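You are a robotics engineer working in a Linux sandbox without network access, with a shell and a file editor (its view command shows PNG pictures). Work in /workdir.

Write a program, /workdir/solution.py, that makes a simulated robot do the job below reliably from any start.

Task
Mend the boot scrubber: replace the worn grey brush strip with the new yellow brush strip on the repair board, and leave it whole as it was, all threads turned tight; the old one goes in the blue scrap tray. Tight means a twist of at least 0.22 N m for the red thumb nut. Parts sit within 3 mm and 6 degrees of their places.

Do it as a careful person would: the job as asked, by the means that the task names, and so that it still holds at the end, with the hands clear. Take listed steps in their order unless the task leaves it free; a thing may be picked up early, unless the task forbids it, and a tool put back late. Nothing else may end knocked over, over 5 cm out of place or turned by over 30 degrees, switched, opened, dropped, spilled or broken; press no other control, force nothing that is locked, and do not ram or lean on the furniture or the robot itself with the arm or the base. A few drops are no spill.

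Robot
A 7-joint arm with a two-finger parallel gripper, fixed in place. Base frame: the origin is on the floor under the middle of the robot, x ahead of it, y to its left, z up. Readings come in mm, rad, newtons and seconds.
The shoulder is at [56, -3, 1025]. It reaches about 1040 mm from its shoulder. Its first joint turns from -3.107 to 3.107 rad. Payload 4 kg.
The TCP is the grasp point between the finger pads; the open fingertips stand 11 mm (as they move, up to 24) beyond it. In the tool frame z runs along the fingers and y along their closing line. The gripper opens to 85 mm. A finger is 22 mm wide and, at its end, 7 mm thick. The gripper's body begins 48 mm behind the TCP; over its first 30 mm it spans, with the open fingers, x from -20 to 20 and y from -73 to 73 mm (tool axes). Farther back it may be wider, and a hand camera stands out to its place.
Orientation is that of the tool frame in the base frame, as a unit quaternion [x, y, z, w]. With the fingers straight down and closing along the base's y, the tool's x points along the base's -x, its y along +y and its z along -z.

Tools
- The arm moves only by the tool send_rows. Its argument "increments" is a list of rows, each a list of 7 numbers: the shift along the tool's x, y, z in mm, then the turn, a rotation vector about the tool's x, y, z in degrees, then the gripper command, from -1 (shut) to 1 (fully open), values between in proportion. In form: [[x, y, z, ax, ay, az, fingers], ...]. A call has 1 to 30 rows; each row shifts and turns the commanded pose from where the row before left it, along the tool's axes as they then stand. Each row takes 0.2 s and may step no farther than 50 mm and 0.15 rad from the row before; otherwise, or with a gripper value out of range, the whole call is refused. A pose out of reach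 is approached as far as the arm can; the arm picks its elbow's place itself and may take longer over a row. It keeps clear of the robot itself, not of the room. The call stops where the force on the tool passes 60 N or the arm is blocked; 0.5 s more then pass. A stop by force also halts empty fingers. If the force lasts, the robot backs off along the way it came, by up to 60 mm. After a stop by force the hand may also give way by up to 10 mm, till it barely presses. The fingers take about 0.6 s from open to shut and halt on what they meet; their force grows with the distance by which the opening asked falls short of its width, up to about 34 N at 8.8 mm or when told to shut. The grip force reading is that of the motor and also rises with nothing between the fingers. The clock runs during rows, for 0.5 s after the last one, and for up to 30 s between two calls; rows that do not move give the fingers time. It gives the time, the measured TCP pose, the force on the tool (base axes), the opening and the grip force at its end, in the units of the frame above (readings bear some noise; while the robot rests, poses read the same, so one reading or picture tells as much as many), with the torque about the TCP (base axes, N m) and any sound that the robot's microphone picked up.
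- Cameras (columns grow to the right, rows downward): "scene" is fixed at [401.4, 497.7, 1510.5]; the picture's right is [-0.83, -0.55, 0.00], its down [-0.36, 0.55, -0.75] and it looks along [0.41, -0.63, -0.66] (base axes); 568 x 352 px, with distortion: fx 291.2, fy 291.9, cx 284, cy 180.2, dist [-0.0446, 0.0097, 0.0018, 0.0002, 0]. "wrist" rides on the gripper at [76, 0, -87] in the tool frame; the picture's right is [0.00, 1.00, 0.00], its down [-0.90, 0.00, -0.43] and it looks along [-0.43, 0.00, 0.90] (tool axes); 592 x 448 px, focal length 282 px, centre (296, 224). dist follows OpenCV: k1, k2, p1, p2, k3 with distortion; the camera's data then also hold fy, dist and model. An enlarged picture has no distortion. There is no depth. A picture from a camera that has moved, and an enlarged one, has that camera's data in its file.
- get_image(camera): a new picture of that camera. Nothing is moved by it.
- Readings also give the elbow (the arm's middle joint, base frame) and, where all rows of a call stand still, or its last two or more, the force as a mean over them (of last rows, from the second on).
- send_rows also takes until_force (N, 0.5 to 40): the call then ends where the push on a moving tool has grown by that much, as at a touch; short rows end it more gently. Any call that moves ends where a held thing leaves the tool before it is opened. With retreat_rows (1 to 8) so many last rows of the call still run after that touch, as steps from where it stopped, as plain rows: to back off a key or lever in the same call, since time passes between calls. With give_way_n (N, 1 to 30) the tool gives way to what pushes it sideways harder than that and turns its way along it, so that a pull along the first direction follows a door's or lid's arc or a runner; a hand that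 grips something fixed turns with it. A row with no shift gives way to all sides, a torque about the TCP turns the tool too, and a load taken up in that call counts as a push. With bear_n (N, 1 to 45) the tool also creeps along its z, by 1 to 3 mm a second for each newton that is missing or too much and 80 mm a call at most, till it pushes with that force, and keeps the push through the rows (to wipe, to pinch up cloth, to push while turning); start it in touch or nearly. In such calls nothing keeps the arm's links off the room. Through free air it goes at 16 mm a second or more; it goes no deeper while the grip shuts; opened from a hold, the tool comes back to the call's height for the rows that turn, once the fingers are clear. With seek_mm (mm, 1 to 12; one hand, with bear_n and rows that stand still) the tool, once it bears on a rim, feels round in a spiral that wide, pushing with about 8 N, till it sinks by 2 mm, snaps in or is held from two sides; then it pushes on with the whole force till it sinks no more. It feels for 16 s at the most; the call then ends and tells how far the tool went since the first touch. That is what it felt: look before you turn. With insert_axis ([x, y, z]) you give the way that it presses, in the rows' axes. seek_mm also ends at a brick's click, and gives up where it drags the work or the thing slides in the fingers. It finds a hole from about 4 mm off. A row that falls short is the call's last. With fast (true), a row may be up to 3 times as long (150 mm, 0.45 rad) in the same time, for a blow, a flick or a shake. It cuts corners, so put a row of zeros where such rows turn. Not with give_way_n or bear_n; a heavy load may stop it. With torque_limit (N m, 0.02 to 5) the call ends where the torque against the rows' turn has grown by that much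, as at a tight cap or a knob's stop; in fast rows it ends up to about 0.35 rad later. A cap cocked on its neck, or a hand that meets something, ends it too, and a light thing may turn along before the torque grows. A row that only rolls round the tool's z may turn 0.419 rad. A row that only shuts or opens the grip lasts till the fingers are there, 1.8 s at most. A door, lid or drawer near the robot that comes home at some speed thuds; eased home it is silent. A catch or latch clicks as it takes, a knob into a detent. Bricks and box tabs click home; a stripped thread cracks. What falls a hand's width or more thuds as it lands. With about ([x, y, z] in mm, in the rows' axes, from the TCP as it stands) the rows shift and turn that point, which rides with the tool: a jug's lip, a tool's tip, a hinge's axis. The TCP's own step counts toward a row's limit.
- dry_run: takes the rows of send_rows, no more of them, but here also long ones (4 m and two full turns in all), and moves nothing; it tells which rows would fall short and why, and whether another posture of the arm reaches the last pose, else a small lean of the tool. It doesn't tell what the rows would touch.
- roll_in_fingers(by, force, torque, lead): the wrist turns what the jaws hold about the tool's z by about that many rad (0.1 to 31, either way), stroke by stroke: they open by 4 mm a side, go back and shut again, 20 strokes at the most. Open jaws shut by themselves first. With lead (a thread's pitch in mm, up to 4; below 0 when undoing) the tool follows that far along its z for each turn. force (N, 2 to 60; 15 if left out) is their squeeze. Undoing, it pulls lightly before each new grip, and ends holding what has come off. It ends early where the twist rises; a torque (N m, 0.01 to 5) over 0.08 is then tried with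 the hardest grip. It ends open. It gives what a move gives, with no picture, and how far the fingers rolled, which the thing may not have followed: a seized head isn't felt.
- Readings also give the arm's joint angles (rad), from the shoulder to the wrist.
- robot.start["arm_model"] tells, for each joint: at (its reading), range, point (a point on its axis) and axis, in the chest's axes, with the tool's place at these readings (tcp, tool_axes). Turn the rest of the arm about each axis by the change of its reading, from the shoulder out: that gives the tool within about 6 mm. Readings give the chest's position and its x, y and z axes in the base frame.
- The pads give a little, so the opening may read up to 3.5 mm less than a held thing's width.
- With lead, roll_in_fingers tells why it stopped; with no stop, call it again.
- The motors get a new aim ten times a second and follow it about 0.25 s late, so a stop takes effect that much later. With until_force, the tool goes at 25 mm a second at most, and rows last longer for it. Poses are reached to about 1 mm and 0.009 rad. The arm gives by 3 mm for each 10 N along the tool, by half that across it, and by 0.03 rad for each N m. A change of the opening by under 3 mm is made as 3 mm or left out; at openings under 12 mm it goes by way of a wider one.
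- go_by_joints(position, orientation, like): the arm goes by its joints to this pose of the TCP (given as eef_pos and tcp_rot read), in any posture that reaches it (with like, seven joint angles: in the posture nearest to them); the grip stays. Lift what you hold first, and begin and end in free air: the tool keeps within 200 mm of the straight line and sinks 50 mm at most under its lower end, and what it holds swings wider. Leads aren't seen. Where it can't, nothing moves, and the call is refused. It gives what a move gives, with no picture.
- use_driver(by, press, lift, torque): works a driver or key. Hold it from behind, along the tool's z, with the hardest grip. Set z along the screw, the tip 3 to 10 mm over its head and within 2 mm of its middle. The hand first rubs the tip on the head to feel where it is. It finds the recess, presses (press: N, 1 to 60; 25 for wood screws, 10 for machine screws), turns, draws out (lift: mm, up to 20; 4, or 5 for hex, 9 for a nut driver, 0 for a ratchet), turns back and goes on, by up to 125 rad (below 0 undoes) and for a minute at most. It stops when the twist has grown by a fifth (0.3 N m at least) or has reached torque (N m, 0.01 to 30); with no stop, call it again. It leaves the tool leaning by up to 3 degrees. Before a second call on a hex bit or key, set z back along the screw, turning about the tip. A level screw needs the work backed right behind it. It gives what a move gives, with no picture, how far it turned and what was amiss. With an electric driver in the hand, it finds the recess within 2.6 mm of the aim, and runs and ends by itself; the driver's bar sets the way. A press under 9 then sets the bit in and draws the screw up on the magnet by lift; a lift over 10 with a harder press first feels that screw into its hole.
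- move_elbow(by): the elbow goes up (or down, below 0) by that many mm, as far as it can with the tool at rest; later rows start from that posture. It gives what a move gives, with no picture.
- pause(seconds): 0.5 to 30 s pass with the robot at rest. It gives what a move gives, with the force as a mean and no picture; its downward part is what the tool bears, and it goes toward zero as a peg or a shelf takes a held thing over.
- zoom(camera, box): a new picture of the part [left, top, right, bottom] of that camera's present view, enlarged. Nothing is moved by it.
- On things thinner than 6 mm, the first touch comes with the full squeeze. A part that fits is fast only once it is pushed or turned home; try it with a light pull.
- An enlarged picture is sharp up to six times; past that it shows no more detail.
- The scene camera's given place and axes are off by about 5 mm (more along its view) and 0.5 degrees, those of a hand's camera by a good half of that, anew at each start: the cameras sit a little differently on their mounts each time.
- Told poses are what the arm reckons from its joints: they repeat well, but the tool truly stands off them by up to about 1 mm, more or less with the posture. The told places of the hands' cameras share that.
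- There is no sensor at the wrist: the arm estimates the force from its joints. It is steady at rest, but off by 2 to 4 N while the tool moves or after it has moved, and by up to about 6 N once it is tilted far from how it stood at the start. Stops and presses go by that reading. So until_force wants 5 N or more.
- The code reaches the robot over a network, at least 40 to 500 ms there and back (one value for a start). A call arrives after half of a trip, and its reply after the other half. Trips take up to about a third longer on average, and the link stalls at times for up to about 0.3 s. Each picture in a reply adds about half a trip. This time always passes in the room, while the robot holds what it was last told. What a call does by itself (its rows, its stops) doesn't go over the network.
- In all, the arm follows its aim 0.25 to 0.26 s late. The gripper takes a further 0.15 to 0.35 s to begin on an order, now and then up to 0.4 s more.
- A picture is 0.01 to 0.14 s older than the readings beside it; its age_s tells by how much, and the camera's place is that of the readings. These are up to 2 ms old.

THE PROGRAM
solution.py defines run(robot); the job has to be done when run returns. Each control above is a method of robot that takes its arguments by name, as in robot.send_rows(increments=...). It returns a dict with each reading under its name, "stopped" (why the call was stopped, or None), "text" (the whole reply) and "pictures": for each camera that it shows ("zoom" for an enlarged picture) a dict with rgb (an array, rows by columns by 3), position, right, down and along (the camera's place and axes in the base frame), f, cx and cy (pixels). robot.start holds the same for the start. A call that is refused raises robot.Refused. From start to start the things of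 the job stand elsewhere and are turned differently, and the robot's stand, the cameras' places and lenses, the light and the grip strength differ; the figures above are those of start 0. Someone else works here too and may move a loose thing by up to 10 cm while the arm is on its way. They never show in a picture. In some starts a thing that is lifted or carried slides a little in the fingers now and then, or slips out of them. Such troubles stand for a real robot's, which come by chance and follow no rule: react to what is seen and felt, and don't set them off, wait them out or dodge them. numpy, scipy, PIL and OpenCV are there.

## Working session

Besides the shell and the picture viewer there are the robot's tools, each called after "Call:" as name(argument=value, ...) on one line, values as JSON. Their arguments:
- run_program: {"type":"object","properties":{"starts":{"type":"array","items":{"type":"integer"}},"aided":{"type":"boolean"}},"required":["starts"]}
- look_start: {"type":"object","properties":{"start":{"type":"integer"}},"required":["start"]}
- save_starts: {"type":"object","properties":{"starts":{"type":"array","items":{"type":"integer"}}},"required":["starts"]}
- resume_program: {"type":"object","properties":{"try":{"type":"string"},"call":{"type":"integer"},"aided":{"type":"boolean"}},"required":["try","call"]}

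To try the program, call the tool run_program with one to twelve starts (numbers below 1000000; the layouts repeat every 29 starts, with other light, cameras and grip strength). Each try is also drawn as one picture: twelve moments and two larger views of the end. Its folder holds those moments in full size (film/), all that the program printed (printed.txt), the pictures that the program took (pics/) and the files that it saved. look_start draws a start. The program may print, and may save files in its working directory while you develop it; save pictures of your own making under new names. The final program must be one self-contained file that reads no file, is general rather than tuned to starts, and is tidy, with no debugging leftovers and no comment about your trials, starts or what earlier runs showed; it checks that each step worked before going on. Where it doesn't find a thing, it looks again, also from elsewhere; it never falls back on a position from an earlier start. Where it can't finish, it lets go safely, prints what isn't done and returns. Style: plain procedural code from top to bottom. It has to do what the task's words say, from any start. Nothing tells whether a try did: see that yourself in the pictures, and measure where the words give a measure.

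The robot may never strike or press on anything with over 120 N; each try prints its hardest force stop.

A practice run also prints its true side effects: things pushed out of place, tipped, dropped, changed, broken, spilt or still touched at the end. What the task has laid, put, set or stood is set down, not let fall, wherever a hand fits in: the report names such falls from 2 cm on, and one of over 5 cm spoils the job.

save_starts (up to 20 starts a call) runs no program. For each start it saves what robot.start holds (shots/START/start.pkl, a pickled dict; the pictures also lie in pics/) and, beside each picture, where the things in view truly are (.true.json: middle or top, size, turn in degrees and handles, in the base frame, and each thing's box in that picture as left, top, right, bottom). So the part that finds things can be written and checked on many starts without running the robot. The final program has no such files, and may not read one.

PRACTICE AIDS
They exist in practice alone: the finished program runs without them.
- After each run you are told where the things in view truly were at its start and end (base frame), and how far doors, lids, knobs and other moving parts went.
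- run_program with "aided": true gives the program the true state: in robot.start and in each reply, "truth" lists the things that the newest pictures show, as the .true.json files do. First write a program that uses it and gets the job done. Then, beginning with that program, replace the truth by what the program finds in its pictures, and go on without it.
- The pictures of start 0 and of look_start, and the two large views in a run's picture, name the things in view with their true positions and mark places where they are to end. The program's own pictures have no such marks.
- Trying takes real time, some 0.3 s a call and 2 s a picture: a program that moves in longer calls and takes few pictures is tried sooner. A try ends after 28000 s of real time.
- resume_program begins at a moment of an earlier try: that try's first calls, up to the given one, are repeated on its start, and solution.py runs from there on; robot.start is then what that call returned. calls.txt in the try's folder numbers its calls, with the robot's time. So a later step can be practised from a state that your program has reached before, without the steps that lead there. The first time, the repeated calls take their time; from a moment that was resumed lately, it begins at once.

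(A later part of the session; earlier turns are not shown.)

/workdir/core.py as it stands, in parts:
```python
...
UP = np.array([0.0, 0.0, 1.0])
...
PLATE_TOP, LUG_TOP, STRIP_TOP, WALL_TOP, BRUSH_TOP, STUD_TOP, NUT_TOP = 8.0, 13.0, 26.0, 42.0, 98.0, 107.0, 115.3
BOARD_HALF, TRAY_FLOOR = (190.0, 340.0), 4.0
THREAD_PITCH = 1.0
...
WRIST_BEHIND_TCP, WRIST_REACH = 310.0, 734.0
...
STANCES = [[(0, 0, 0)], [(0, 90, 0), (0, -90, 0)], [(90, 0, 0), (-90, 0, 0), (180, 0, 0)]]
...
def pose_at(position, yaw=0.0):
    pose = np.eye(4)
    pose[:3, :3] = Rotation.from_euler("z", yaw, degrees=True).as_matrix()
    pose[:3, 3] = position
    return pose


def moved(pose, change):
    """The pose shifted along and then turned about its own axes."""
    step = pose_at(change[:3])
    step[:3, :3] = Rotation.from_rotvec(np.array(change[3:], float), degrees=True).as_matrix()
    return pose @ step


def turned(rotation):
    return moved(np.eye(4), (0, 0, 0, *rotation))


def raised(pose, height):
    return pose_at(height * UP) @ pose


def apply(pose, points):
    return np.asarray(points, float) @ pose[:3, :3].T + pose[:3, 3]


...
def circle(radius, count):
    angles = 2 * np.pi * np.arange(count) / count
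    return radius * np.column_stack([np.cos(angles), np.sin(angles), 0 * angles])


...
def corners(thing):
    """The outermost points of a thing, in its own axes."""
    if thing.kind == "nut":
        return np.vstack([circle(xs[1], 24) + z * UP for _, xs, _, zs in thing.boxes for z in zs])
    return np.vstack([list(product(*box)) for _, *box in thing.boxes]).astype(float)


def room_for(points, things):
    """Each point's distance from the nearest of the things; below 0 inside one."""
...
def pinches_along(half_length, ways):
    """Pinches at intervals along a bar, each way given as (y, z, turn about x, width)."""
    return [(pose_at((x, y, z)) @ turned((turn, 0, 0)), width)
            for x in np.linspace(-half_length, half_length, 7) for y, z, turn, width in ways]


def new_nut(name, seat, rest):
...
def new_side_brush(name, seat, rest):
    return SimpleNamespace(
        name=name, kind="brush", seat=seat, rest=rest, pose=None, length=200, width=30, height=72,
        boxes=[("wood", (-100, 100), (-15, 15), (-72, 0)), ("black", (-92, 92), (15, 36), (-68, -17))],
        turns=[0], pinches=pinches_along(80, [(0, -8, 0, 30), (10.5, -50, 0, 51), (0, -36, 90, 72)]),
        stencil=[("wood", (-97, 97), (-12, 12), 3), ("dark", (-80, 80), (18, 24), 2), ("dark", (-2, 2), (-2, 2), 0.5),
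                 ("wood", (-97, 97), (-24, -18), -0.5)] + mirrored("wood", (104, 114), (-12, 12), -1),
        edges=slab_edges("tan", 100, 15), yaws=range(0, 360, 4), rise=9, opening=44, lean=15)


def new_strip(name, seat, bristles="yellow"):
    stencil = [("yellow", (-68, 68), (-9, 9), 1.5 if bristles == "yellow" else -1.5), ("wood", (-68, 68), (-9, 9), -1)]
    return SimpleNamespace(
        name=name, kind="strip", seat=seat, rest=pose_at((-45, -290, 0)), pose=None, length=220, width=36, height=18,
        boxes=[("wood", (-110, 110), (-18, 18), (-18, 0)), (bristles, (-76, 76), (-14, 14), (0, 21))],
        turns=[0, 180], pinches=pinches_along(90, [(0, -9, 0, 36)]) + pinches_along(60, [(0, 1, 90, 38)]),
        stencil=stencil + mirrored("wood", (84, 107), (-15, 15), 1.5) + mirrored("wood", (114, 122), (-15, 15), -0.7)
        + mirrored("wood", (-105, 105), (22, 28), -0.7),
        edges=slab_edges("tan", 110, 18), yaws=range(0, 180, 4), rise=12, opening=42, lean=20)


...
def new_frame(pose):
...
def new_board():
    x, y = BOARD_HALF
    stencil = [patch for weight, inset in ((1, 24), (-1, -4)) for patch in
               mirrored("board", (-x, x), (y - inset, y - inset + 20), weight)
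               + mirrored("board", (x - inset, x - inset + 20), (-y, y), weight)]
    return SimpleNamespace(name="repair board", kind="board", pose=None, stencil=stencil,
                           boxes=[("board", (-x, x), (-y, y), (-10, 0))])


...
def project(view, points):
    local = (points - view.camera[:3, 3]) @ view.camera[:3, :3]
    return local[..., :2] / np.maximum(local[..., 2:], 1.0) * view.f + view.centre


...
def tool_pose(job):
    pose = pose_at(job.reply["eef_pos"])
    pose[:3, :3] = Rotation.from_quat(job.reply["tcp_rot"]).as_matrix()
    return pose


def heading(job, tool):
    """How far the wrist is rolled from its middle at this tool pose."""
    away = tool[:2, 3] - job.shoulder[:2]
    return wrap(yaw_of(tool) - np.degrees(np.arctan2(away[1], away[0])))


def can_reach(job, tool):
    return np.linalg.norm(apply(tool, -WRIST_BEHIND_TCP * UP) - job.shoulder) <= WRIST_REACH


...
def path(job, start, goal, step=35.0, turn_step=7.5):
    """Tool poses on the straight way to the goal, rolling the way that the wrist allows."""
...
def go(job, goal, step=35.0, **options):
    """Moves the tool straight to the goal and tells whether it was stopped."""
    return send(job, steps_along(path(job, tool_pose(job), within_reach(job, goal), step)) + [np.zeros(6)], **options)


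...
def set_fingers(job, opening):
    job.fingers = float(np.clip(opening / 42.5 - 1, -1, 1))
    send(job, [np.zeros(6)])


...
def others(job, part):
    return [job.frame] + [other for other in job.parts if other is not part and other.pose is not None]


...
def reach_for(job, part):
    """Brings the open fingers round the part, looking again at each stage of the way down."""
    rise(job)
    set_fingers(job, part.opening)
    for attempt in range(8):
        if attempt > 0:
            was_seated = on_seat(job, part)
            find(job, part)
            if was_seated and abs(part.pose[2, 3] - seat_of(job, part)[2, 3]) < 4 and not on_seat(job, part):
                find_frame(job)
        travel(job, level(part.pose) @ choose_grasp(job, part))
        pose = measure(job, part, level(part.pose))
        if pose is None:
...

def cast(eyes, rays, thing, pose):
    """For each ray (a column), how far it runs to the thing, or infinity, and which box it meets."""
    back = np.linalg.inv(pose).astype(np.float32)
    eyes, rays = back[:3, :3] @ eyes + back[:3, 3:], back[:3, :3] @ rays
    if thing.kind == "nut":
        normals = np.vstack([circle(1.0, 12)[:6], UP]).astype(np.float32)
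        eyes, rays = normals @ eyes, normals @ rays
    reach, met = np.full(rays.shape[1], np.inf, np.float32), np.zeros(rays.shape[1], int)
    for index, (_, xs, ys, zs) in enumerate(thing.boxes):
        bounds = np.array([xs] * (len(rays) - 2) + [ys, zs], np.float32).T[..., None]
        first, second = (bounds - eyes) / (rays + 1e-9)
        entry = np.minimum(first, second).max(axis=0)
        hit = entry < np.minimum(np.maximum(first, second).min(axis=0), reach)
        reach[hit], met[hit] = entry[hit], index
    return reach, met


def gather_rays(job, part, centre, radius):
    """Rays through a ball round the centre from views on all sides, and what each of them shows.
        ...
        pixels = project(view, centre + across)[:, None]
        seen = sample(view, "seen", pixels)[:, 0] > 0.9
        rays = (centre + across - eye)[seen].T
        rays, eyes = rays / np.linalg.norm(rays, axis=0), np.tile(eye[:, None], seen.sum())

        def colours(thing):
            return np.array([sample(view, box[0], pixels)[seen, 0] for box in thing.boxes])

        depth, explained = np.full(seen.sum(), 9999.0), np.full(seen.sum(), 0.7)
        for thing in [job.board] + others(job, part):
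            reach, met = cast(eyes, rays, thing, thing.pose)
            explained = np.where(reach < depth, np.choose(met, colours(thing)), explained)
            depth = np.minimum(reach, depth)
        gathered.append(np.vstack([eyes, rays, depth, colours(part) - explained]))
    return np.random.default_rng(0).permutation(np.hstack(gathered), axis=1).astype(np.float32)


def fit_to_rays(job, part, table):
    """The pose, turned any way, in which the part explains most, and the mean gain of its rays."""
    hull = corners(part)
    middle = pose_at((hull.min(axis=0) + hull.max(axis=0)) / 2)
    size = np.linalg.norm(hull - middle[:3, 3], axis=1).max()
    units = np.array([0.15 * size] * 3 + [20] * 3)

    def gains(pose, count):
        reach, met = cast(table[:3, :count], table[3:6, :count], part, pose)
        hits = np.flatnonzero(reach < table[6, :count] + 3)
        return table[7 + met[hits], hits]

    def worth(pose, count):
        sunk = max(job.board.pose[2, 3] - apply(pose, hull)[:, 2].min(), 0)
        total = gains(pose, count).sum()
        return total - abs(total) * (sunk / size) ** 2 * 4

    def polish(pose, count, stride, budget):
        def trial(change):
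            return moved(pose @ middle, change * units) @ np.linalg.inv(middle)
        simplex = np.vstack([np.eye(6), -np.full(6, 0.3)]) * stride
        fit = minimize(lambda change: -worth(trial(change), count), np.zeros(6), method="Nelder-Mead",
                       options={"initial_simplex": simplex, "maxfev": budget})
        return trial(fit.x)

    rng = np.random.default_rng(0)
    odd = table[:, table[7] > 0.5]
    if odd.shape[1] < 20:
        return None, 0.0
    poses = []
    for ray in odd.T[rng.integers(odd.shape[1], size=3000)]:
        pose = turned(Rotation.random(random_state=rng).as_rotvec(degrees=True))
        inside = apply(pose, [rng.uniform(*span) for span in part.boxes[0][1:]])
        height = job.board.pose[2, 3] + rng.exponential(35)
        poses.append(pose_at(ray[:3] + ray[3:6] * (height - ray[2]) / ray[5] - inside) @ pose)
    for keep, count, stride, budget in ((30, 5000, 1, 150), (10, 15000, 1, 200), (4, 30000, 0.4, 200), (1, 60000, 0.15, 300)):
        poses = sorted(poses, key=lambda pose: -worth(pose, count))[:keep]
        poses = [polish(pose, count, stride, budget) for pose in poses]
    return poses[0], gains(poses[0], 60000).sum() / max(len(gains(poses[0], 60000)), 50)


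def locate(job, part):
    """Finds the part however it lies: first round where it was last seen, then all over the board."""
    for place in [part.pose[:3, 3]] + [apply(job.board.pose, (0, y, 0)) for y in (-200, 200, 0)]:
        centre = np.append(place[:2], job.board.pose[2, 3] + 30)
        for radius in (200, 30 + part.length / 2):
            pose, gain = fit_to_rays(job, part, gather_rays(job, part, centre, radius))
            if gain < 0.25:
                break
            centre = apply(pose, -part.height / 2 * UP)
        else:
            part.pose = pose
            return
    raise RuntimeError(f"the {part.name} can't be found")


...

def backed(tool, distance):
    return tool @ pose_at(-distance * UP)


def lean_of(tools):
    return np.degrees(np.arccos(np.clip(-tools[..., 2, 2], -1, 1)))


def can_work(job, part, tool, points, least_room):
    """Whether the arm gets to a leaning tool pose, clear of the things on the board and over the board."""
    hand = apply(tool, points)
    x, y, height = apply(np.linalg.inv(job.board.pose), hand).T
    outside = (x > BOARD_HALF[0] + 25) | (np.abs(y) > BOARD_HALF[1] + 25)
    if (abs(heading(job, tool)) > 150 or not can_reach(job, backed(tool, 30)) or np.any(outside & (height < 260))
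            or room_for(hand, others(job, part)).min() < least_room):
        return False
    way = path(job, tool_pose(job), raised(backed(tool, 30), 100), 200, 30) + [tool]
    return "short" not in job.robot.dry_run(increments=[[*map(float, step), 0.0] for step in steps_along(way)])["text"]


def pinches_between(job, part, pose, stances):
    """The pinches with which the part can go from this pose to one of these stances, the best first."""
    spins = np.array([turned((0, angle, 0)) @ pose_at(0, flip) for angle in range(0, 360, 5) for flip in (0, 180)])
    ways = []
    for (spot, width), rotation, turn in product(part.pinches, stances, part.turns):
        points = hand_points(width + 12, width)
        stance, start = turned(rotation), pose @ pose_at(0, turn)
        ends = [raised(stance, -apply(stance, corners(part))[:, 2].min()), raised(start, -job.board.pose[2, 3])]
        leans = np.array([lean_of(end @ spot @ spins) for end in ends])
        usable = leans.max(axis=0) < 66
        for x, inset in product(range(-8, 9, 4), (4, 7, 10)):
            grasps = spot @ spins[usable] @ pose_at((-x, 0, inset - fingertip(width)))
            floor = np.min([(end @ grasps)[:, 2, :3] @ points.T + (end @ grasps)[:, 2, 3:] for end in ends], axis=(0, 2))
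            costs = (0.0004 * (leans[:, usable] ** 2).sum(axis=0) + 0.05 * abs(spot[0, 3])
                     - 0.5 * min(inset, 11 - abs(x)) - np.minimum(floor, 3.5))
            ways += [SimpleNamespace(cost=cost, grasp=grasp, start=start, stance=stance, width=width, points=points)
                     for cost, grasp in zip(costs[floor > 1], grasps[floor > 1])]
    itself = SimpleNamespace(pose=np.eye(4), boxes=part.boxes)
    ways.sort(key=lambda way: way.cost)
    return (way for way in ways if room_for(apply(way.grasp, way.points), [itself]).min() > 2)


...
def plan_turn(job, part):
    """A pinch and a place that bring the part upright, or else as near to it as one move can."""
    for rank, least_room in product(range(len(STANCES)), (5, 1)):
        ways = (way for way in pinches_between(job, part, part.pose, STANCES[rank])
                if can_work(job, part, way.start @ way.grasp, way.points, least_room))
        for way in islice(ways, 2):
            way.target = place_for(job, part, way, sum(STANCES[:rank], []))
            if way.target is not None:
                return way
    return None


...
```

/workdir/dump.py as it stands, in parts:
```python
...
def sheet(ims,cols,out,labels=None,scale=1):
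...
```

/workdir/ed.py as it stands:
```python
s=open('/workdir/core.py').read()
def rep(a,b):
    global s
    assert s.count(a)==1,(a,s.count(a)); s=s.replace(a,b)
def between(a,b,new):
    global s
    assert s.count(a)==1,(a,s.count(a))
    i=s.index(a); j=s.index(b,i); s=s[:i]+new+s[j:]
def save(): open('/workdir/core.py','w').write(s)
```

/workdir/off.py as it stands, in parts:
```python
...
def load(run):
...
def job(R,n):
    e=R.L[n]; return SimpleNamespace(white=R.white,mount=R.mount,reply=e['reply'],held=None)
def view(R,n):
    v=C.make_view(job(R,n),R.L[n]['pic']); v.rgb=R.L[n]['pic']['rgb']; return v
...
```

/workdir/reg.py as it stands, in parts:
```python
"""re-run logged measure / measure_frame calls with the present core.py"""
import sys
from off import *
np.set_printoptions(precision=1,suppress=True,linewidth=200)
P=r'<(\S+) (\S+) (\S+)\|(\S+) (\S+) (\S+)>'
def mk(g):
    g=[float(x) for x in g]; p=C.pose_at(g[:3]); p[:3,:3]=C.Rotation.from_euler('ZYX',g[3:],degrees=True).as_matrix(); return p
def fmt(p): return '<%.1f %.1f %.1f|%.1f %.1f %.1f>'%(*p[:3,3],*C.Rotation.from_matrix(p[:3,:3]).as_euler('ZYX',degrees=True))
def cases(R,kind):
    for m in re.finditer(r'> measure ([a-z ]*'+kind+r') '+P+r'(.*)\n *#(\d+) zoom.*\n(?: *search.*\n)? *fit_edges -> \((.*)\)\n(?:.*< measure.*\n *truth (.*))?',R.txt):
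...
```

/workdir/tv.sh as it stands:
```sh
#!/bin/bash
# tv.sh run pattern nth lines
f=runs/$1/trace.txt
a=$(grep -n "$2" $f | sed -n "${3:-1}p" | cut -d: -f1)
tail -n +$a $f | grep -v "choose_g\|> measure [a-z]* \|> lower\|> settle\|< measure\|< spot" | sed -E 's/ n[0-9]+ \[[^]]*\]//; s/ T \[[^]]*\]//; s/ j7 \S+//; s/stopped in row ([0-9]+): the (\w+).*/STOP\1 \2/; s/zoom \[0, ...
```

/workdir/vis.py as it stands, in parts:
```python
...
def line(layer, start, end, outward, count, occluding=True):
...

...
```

```bash
cd /workdir && cat > loc.py <<'EOF'
"""offline replay of locate"""
import sys,re,pickle,time,warnings; warnings.simplefilter('ignore')
from reg import *
from itertools import product
def snaps(run): return pickle.load(open(f'/workdir/runs/{run}/snap.pkl','rb'))
class Rb:
    def dry_run(s,**k): return {'text':'ok'}
def restore(R,key):
    d,part,_=pickle.loads(snaps(R.name)[key]); job=SimpleNamespace(**d); job.robot=Rb(); job.reply={'eef_pos':[600,-100,1000],'tcp_rot':[1,0,0,0]}
    for p in job.parts+[job.frame,job.board]:
        f={'nut':lambda:C.new_nut(p.name,p.seat,p.rest),'brush':lambda:C.new_side_brush(p.name,p.seat,p.rest),'strip':lambda:C.new_strip(p.name,p.seat,*(['black'] if 'worn' in p.name else [])),'tray':C.new_tray,'frame':lambda:C.new_frame(p.pose),'board':C.new_board}[p.kind]()
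        f.pose=p.pose; vars(p).update(vars(f))
    return job,part
def locates(R):
    """(snapshot key, zoom numbers, located pose, truth)"""
    keys=[k for k in snaps(R.name) if k[1]=='stand_up']
    for m in re.finditer(r'> locate ([a-z ]+)\n(.*?)(?:LOCATED [a-z ]+'+P+r'[^\n]*truth ([^\n]*) cpu|\n *> (?:let_go|stand_up))',R.txt,re.S):
        ns=[int(x) for x in re.findall(r'#(\d+) zoom',m[2])]
        if ns: yield max(k for k in keys if k[0]<ns[0]),ns,(mk(m.groups()[2:8]) if m[3] else None),m[9]
def wire(v,part,pose,im,col):
    for _,*box in part.boxes:
        if part.kind=='nut':
            for z in box[2]: cv2.polylines(im,[(C.project(v,C.apply(pose,C.circle(box[0][1],24)+z*C.UP))*8).astype(np.int32)],True,col,1,cv2.LINE_AA,3)
            continue
        c=(C.project(v,C.apply(pose,list(product(*box))))*8).astype(int)
        for i,j in product(range(8),range(8)):
            if i<j and bin(i^j).count('1')==1: cv2.line(im,tuple(map(int,c[i])),tuple(map(int,c[j])),col,1,cv2.LINE_AA,3)
def refit(R,job,part,ns,centre,radius):
    it=iter(ns); C.travel=lambda *a:None; C.look=lambda *a:view(R,next(it))
    return C.fit_to_rays(job,part,C.gather_rays(job,part,centre,radius))
def tell(part,pose):
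    h=C.apply(pose,C.corners(part)); c=C.apply(pose,(C.corners(part).min(0)+C.corners(part).max(0))/2)
    return '%s tilt %.0f z %.1f %.1f'%(c.round(1),np.degrees(np.arccos(pose[2,2])),h[:,2].min(),h[:,2].max())
def pics(R,part,pose,ns,layers=('wood','black','board')):
    a,b=[],[]
    for n in ns:
        v=view(R,n); im=v.rgb.copy(); l=(np.dstack([v.layers[k] for k in layers])*255).astype(np.uint8).copy()
        if pose is not None: wire(v,part,pose,l,(255,255,255))
        a.append(im); b.append(l)
    return a,b
EOF
python3 - <<'EOF'
from loc import *
R=load('025_start0'); L=list(locates(R)); k,ns,pose,tr=L[2]; job,part=restore(R,k)
a,b=pics(R,part,pose,ns[-4:-1])
R=load('025_start26'); L=list(locates(R)); k,ns,pose,tr=L[5]; job,part=restore(R,k)
c,d=pics(R,part,pose,ns[-4:-1])
sheet(a+b+c+d,3,'tmp/s.png',list(range(12)),0.7)
EOF
./tv.sh 025_start9 "> turn_over" 3 22
```

```text
 > turn_over right side brush way w51 tool <478.7 -259.3 923.9|-0.4 24.8 0.7> lean 25 -> <610.9 -394.9 831.4|180.0 0.0 0.0> lean 65 cost -2.4
 #356 t641 <521.0 -246.9 1003.4|0.2 -9.8 -0.1> F [-1.2, 0.1, 0.7] o 62.7
 #357 t643 <503.5 -260.2 1000.7|-0.3 24.7 0.8> F [2.2, -0.6, -0.7] o 62.7
 #358 t645 <504.2 -259.8 978.3|-0.3 24.7 0.8> F [1.8, -0.8, 1.0] o 62.7 < lower -0.13
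 #359 t648 <486.7 -260.0 941.7|-0.3 24.7 0.8> F [2.0, -0.4, 1.0] o 62.7 < lower -0.40
 #360 t649 <478.9 -259.0 924.1|-0.3 24.7 0.8> F [1.9, -0.4, 1.2] o 62.7 < lower 0.16
 #361 t651 <478.9 -259.3 924.5|-0.6 24.7 0.1> F [1.2, -1.4, 2.4] o 60.0
 #362 t652 <478.9 -259.3 924.6|-0.6 24.7 0.1> F [1.2, -1.4, 2.4] o 60.0
 > stand_up right side brush
 > locate right side brush
 #363 t654 <478.7 -259.8 999.9|-0.5 24.7 0.4> F [1.3, 0.2, -4.5] o 60.0
 #364 t656 <477.2 -248.2 1004.1|-0.3 -19.7 0.3> F [0.6, 0.9, -3.4] o 59.3
 #365 zoom [19, 0, 574, 420]
 #366 t659 <477.5 -78.2 1004.4|0.1 -20.0 0.1> F [-0.5, -0.1, -3.7] o 54.7
 #367 zoom [35, 0, 592, 421]
 #368 t662 <295.2 -248.2 1003.6|0.3 -45.2 -0.4> F [0.3, 1.6, -2.5] o 54.7
 #369 zoom [68, 0, 523, 344]
 #370 t665 <476.4 -418.7 1003.8|-0.2 -20.0 0.0> F [0.1, 0.9, -2.9] o 54.7
 #371 zoom [0, 0, 553, 419]
 #372 t668 <556.8 -249.7 1006.8|-0.3 -10.3 -0.2> F [-2.3, -1.2, -0.6] o 54.7
 #373 zoom [24, 24, 565, 433] fit_to_rays -> (<567.5 -396.9 994.6|-174.6 -44.3 57.5>,0.58)
```

View /workdir/tmp/s.png

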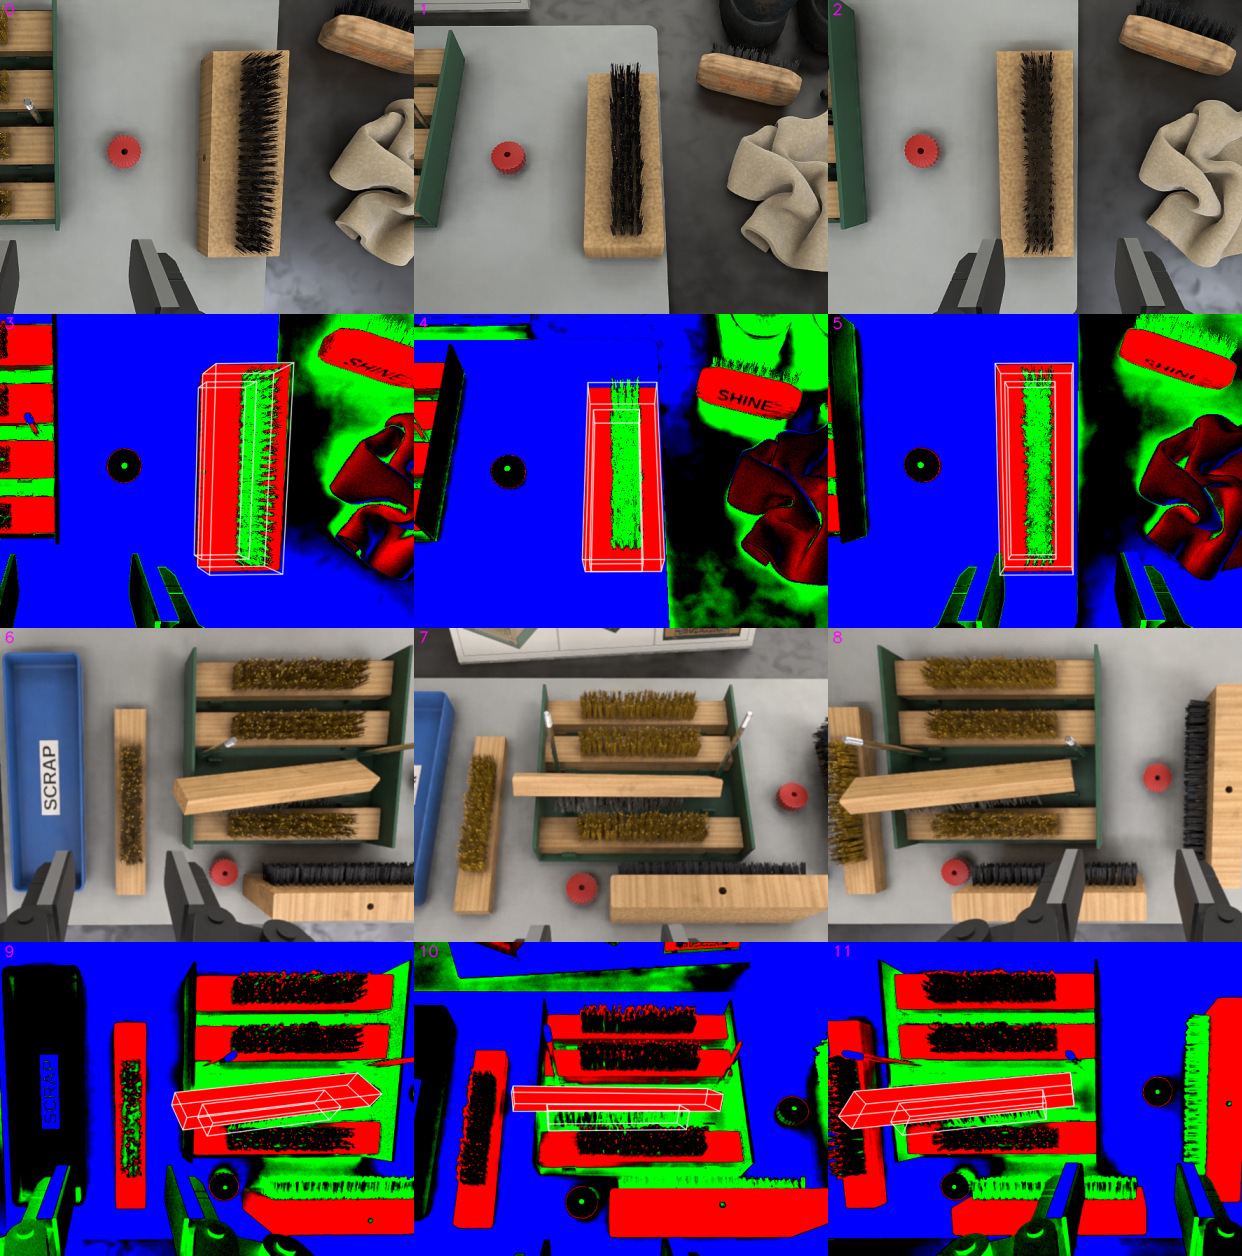

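```bash
cd /workdir && python3 - <<'EOF'
from loc import *
from scipy.optimize import minimize
def table(R,job,part,ns,centre,radius):
    it=iter(ns); C.travel=lambda *a:None; C.look=lambda *a:view(R,next(it)); return C.gather_rays(job,part,centre,radius)
def fitbox(run,i,init=None):
    R=load(run); k,ns,pose,tr=list(locates(R))[i]; job,part=restore(R,k)
    if init is not None: pose=init
    T=table(R,job,part,ns[-5:],C.apply(pose,-part.height/2*C.UP),30+part.length/2)
    b0=np.array([v for r in part.boxes[1][1:] for v in r],float)
    if part.kind=='brush': b0[4:]=(-54,-30)
    def f(u):
        b=b0+u[6:]*3; part.boxes[1]=(part.boxes[1][0],*b.reshape(3,2))
        if part.kind=='brush': part.boxes[1]=(part.boxes[1][0],b[:2],(15,b[3]),b[4:])
        r,m=C.cast(T[:3],T[3:6],part,C.moved(pose,u[:6])); h=np.flatnonzero(r<T[6]+3); return -T[7+m[h],h].sum()
    u=np.zeros(12)
    for s in (2,1,0.5): u=minimize(f,u,method='Nelder-Mead',options=dict(initial_simplex=u+np.vstack([np.eye(12),np.zeros(12)])*s,maxfev=900)).x
    print(run,i,part.name,(b0+u[6:]*3).round(1),tell(part,C.moved(pose,u[:6])),tr)
fitbox('025_start0',2,mk([611,-452,774,0,0,-90])@C.pose_at(0,180))
fitbox('025_start0',2,mk([611,-524,774,0,0,90]))
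fitbox('025_start26',3); fitbox('025_start26',4); fitbox('025_start0',1)
R=load('025_start9'); 
for i,l in enumerate(locates(R)): print(i,l[0],l[3]) if i<30 else 0
EOF
```

```text
025_start0 2 right side brush [-88.   89.5  17.5  27.1 -51.5 -26.7] [ 611.5 -487.6  780.8] tilt 90 z 759.2 802.3 [611.0, -488.0, 784.0] 90 [759.0, 810.0]
025_start0 2 right side brush [-88.7  88.8   9.6  28.3 -45.  -21. ] [ 611.5 -487.7  781. ] tilt 89 z 758.8 802.8 [611.0, -488.0, 784.0] 90 [759.0, 810.0]
025_start26 3 left side brush [-88.3  95.9  10.7  34.5 -46.8 -19.8] [496.7 -49.9 858.2] tilt 90 z 758.1 958.4 [497.0, -50.0, 859.0] 90 [759.0, 959.0]
025_start26 4 left side brush [-91.7  88.7  17.3  39.7 -58.9 -26.6] [509.6 -98.7 796.7] tilt 2 z 760.1 834.2 [508.0, -100.0, 795.0] 0 [759.0, 831.0]
025_start0 1 new strip [-66.1  65.5 -12.9  12.   -0.9  19.9] [ 623.4 -189.   788.2] tilt 3 z 767.7 808.1 [623.0, -189.0, 786.0] 0 [767.0, 806.0]
0 (173, 'stand_up') [592.0, -33.0, 865.0] 0 [857.0, 874.0]
1 (173, 'stand_up') [505.0, -320.0, 767.0] 0 [759.0, 776.0]
2 (269, 'stand_up') [638.0, -399.0, 784.0] 90 [759.0, 810.0]
3 (269, 'stand_up') [491.0, -260.0, 859.0] 90 [759.0, 959.0]
4 (362, 'stand_up') [632.0, -425.0, 953.0] 123 [848.0, 1058.0]
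5 (393, 'stand_up') [560.0, -507.0, 777.0] 49 [734.0, 820.0]
6 (474, 'stand_up') [649.0, -56.0, 821.0] 0 [785.0, 857.0]
7 (546, 'stand_up') [649.0, -56.0, 821.0] 0 [785.0, 857.0]
8 (613, 'stand_up') [560.0, -507.0, 777.0] 49 [734.0, 820.0]
9 (745, 'stand_up') [611.0, -395.0, 795.0] 0 [759.0, 831.0]
10 (829, 'stand_up') [560.0, -507.0, 777.0] 49 [734.0, 820.0]
11 (902, 'stand_up') [569.0, -140.0, 786.0] 0 [767.0, 806.0]
12 (971, 'stand_up') [569.0, -140.0, 786.0] 0 [767.0, 806.0]
13 (1013, 'stand_up') [569.0, -140.0, 786.0] 0 [767.0, 806.0]
14 (1146, 'stand_up') [569.0, -140.0, 786.0] 0 [767.0, 806.0]
15 (1291, 'stand_up') [569.0, -140.0, 786.0] 0 [767.0, 806.0]
16 (1291, 'stand_up') [569.0, -140.0, 786.0] 0 [767.0, 806.0]
17 (1385, 'stand_up') [623.0, -140.0, 785.0] 0 [767.0, 804.0]
18 (1443, 'stand_up') [539.0, 71.0, 778.0] 0 [759.0, 798.0]
19 (1443, 'stand_up') [656.0, 44.0, 778.0] 0 [759.0, 798.0]
20 (1539, 'stand_up') [623.0, -140.0, 786.0] 0 [767.0, 806.0]
21 (1646, 'stand_up') [560.0, -507.0, 777.0] 49 [734.0, 820.0]
22 (1734, 'stand_up') [560.0, -507.0, 777.0] 49 [734.0, 820.0]
23 (1813, 'stand_up') [560.0, -507.0, 777.0] 49 [734.0, 820.0]
24 (1902, 'stand_up') None
```

```bash
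cd /workdir && python3 - <<'EOF'
from ed import *
rep('("black", (-92, 92), (15, 36), (-68, -17))','("black", (-89, 89), (15, 35), (-52, -27))')
rep('[(0, -8, 0, 30), (10.5, -50, 0, 51), (0, -36, 90, 72)]','[(0, -10, 0, 30), (0, -64, 0, 30), (0, -36, 90, 72)]')
rep('(bristles, (-76, 76), (-14, 14), (0, 21))','(bristles, (-68, 68), (-13, 13), (0, 20))')
rep('pinches_along(90, [(0, -9, 0, 36)]) + pinches_along(60, [(0, 1, 90, 38)]),','pinches_along(96, [(0, -9, 0, 36), (0, -9, 90, 18)]) + pinches_along(54, [(0, 1, 90, 38)]),')
save()
EOF
python3 - <<'EOF'
from loc import *
R=load('025_start26'); print(list(snaps(R.name)))
k=[k for k in snaps(R.name) if k[1]=='plan_turn'][3]; job,part=restore(R,k); print(part.name,fmt(part.pose))
for rank in range(3):
    W=list(C.pinches_between(job,part,part.pose,C.STANCES[rank])); print(rank,len(W))
    rooms=[C.room_for(C.apply(w.start@w.grasp,w.points),C.others(job,part)).min() for w in W[:1500]]
    for i in np.argsort(rooms)[::-1][:3]:
        w=W[i]; t=w.start@w.grasp; print(i,w.width,w.grasp[:3,3].round(),'lean %.0f head %.0f room %.1f'%(C.lean_of(t),C.heading(job,t),rooms[i]),C.can_work(job,part,t,w.points,1))
t=time.time(); w=C.plan_turn(job,part); print(w and (w.width,w.grasp[:3,3],fmt(w.target)),time.time()-t)
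EOF
```

```text
[(34, 'handle'), (102, 'handle'), (173, 'stand_up'), (194, 'plan_turn'), (247, 'handle'), (264, 'handle'), (279, 'stand_up'), (300, 'plan_turn'), (338, 'plan_turn'), (400, 'handle'), (415, 'stand_up'), (436, 'plan_turn'), (468, 'stand_up'), (488, 'plan_turn'), (528, 'stand_up'), (548, 'plan_turn'), (590, 'stand_up'), (610, 'plan_turn'), (654, 'stand_up'), (674, 'plan_turn'), (714, 'stand_up'), (734, 'plan_turn'), (766, 'stand_up'), (786, 'plan_turn')]
worn strip <606.9 -14.8 800.7|-84.0 9.3 135.1>
0 0
1 8000
927 36 [ 38.   0. -21.] lean 53 head 126 room -0.5 False
922 36 [ 38.   0. -21.] lean 53 head -54 room -0.5 False
931 36 [-38.   0. -21.] lean 53 head -54 room -0.5 False
2 16246
1121 36 [-40.   0. -19.] lean 50 head 122 room -0.9 False
1120 36 [-40.   0. -19.] lean 50 head -58 room -0.9 False
1124 36 [ 40.   0. -19.] lean 50 head 122 room -0.9 False
(18, array([-105. ,   14.7,   -9. ]), '<562.7 -209.8 869.6|-179.9 90.0 0.0>') 10.838565111160278
```

```bash
cd /workdir && python3 - <<'EOF'
from ed import *
rep('np.full(seen.sum(), 0.7)','np.full(seen.sum(), 0.35)')
between('def fit_to_rays(job, part, table):','def locate(job, part):','''def fit_to_rays(job, part, table):
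    """The pose, turned any way, in which the part explains most, and the mean gain of its body."""
    hull, middle = corners(part), pose_at(-part.height / 2 * UP)
    units = np.array([0.15 * np.ptp(hull[:, 0]) / 2] * 3 + [20] * 3)
    to_board = np.linalg.inv(job.board.pose)

    def shifted(pose, change):
        """The pose changed about the part's middle, but kept out of the board and the bench."""
        pose = moved(pose @ middle, change) @ np.linalg.inv(middle)
        points = apply(to_board @ pose, hull)
        ground = -1 - BOARD_THICKNESS * (np.abs(points[:, :2]) > BOARD_HALF).any(axis=1)
        return raised(pose, max(0, (ground - points[:, 2]).max()))

    def gains(pose, count):
        reach, met = cast(table[:3, :count], table[3:6, :count], part, pose)
        hits = np.flatnonzero(reach < table[6, :count] + 3)
        return table[7 + met[hits], hits], met[hits]

    def polish(poses, keep, count, stride):
        def loss(change, pose):
            return -gains(shifted(pose, change * units), count)[0].sum()
        best = sorted(poses, key=lambda pose: loss(np.zeros(6), pose))[:keep]
        options = {"initial_simplex": stride * np.vstack([np.eye(6), np.full(6, -0.3)]), "maxfev": 200}
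        return [shifted(pose, minimize(loss, np.zeros(6), (pose,), "Nelder-Mead", options=options).x * units)
                for pose in best]

    odd = table[:, table[7] > 0.5]
    if odd.shape[1] < 20:
        return None, 0.0
    rng, poses = np.random.default_rng(0), []
    for ray in odd.T[rng.integers(odd.shape[1], size=3000)]:
        pose = turned(Rotation.random(random_state=rng).as_rotvec(degrees=True))
        inside = apply(pose, [rng.uniform(*span) for span in part.boxes[0][1:]])
        height = job.board.pose[2, 3] + rng.exponential(35)
        poses.append(pose_at(ray[:3] + ray[3:6] * (height - ray[2]) / ray[5] - inside) @ pose)
    poses = polish(polish(poses, 30, 5000, 1.0), 6, 15000, 0.7)
    pose = polish(poses, 1, 30000, 0.3)[0]
    lookalikes = [shifted(pose, (0, 0, 0, *turn)) for turn in (0 * UP, *180 * np.eye(3), (90, 0, 0), (-90, 0, 0))]
    pose = polish(polish(polish(lookalikes, 6, 15000, 0.5), 3, 60000, 0.2), 1, 60000, 0.1)[0]
    gain, met = gains(pose, 60000)
    return pose, gain[met == 0].sum() / max(np.sum(met == 0), 50)


''')
rep('''            if gain < 0.25:
                break
''','''            if gain < 0.45 or beyond_board(job, pose[:3, 3]) > 100:
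                break
''')
rep('BOARD_HALF, TRAY_FLOOR = (190.0, 340.0), 4.0','BOARD_HALF, BOARD_THICKNESS, TRAY_FLOOR = (190.0, 340.0), 9.0, 4.0')
rep('(-y, y), (-10, 0))])','(-y, y), (-BOARD_THICKNESS, 0))])')
rep('''def cast(eyes''','''def beyond_board(job, points):
    """How far points lie behind or beside the board, where the bench is cluttered."""
    local = apply(np.linalg.inv(job.board.pose), points)
    return np.maximum(local[..., 0] - BOARD_HALF[0], np.abs(local[..., 1]) - BOARD_HALF[1])


def cast(eyes''')
rep('''    x, y, height = apply(np.linalg.inv(job.board.pose), hand).T
    outside = (x > BOARD_HALF[0] + 25) | (np.abs(y) > BOARD_HALF[1] + 25)
    if (abs(heading(job, tool)) > 150 or not can_reach(job, backed(tool, 30)) or np.any(outside & (height < 260))
''','''    clutter = job.board.pose[2, 3] + np.minimum(2 * beyond_board(job, hand) - 45, 260)
    if (abs(heading(job, tool)) > 150 or not can_reach(job, backed(tool, 30)) or np.any(hand[:, 2] < clutter)
''')
rep('''raised(start, -job.board.pose[2, 3])]''','''raised(start, -ground)]''')
rep('''    ways = []
    for (spot, width)''','''    ground = job.board.pose[2, 3] - BOARD_THICKNESS * (apply(pose, corners(part))[:, 2].min() < job.board.pose[2, 3] - 5)
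    ways = []
    for (spot, width)''')
rep('for rank, least_room in product(range(len(STANCES)), (5, 1)):','for least_room, rank in product((3, 0.5, -3), range(len(STANCES))):')
rep('''            set_fingers(job, part.opening)
    raise RuntimeError(f"the {part.name} couldn't''','''            set_fingers(job, max(part.opening, job.reply["opening"] + 8))
            go(job, backed(tool_pose(job), 40), step=15.0)
    raise RuntimeError(f"the {part.name} couldn't''')
rep('''def backed(tool, distance):
    return tool @ pose_at(-distance * UP)


''','')
rep('''def apply(pose, points):''','''def backed(tool, distance):
    return tool @ pose_at(-distance * UP)


def apply(pose, points):''')
rep('''    return np.linalg.norm(apply(tool, -WRIST_BEHIND_TCP * UP) - job.shoulder)''','''    return np.linalg.norm(backed(tool, WRIST_BEHIND_TCP)[:3, 3] - job.shoulder)''')
save()
EOF
cat > tmp/rl.py <<'EOF'
import sys; sys.path.insert(0,'/workdir')
from loc import *
for a in sys.argv[1:]:
    run,_,idx=a.partition(':'); R=load(run); L=list(locates(R))
    for i in (map(int,idx.split(',')) if idx else range(len(L))):
        k,ns,pose,tr=L[i]; job,part=restore(R,k); t=time.time()
        c=np.append(part.pose[:2,3],job.board.pose[2,3]+30)
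        if pose is None: p,g=refit(R,job,part,ns[:5],c,200)
        else: p,g=refit(R,job,part,ns[-5:],C.apply(pose,-part.height/2*C.UP),30+part.length/2)
        print(run[4:],i,part.name,tell(part,p),'g %.2f |'%g,tr,'%.0fs'%(time.time()-t))
EOF
python3 tmp/rl.py 025_start0:0,1,2 025_start12 025_start26:0,1,2,3,4,5 025_start9:2,3,5,6,18,19
```

```text
start0 0 worn strip [ 614.6 -365.9  799.2] tilt 9 z 765.1 827.6 g 0.59 | [623.0, -190.0, 785.0] 0 [767.0, 804.0] 3s
start0 1 new strip [ 623.1 -189.4  787.7] tilt 1 z 767.7 807.3 g 0.78 | [623.0, -189.0, 786.0] 0 [767.0, 806.0] 4s
start0 2 right side brush [ 611.4 -487.5  784.2] tilt 91 z 758.4 809.6 g 0.94 | [611.0, -488.0, 784.0] 90 [759.0, 810.0] 5s
start12 0 left thumb nut [414.1 190.4 761.8] tilt 177 z 752.5 770.6 g 0.61 | None 5s
start26 0 left thumb nut [588.6  41.1 865.4] tilt 3 z 856.6 874.7 g 0.93 | [588.0, 41.0, 865.0] 0 [857.0, 874.0] 8s
start26 1 left thumb nut [ 509.  -279.8  767.3] tilt 1 z 758.6 776.1 g 0.92 | [508.0, -280.0, 767.0] 0 [759.0, 776.0] 7s
start26 2 left side brush [ 568.8 -117.7  822.6] tilt 103 z 771.0 883.7 g 0.76 | [568.0, -119.0, 822.0] 75 [760.0, 884.0] 4s
start26 3 left side brush [497.4 -50.  858.7] tilt 90 z 758.6 958.7 g 0.82 | [497.0, -50.0, 859.0] 90 [759.0, 959.0] 4s
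start26 4 left side brush [508.4 -98.9 795.8] tilt 179 z 758.6 833.0 g 0.98 | [508.0, -100.0, 795.0] 0 [759.0, 831.0] 4s
start26 5 worn strip [606.1 -15.2 800.2] tilt 134 z 766.9 843.9 g 0.93 | [607.0, -16.0, 800.0] 131 [756.0, 844.0] 3s
start9 2 right side brush [ 637.4 -399.   784.1] tilt 91 z 758.4 809.4 g 0.97 | [638.0, -399.0, 784.0] 90 [759.0, 810.0] 4s
start9 3 right side brush [ 491.1 -259.   860. ] tilt 90 z 759.7 960.3 g 0.83 | [491.0, -260.0, 859.0] 90 [759.0, 959.0] 4s
start9 5 right side brush [ 560.4 -507.3  779.1] tilt 129 z 751.1 822.5 g 0.63 | [560.0, -507.0, 777.0] 49 [734.0, 820.0] 4s
start9 6 right side brush [ 757.  -113.7  835.3] tilt 40 z 773.6 884.8 g 0.21 | [649.0, -56.0, 821.0] 0 [785.0, 857.0] 2s
start9 18 new strip [538.5  71.7 779.3] tilt 4 z 758.9 799.3 g 0.90 | [539.0, 71.0, 778.0] 0 [759.0, 798.0] 3s
start9 19 new strip [656.   45.  778.8] tilt 1 z 759.3 798.1 g 0.90 | [656.0, 44.0, 778.0] 0 [759.0, 798.0] 3s
```

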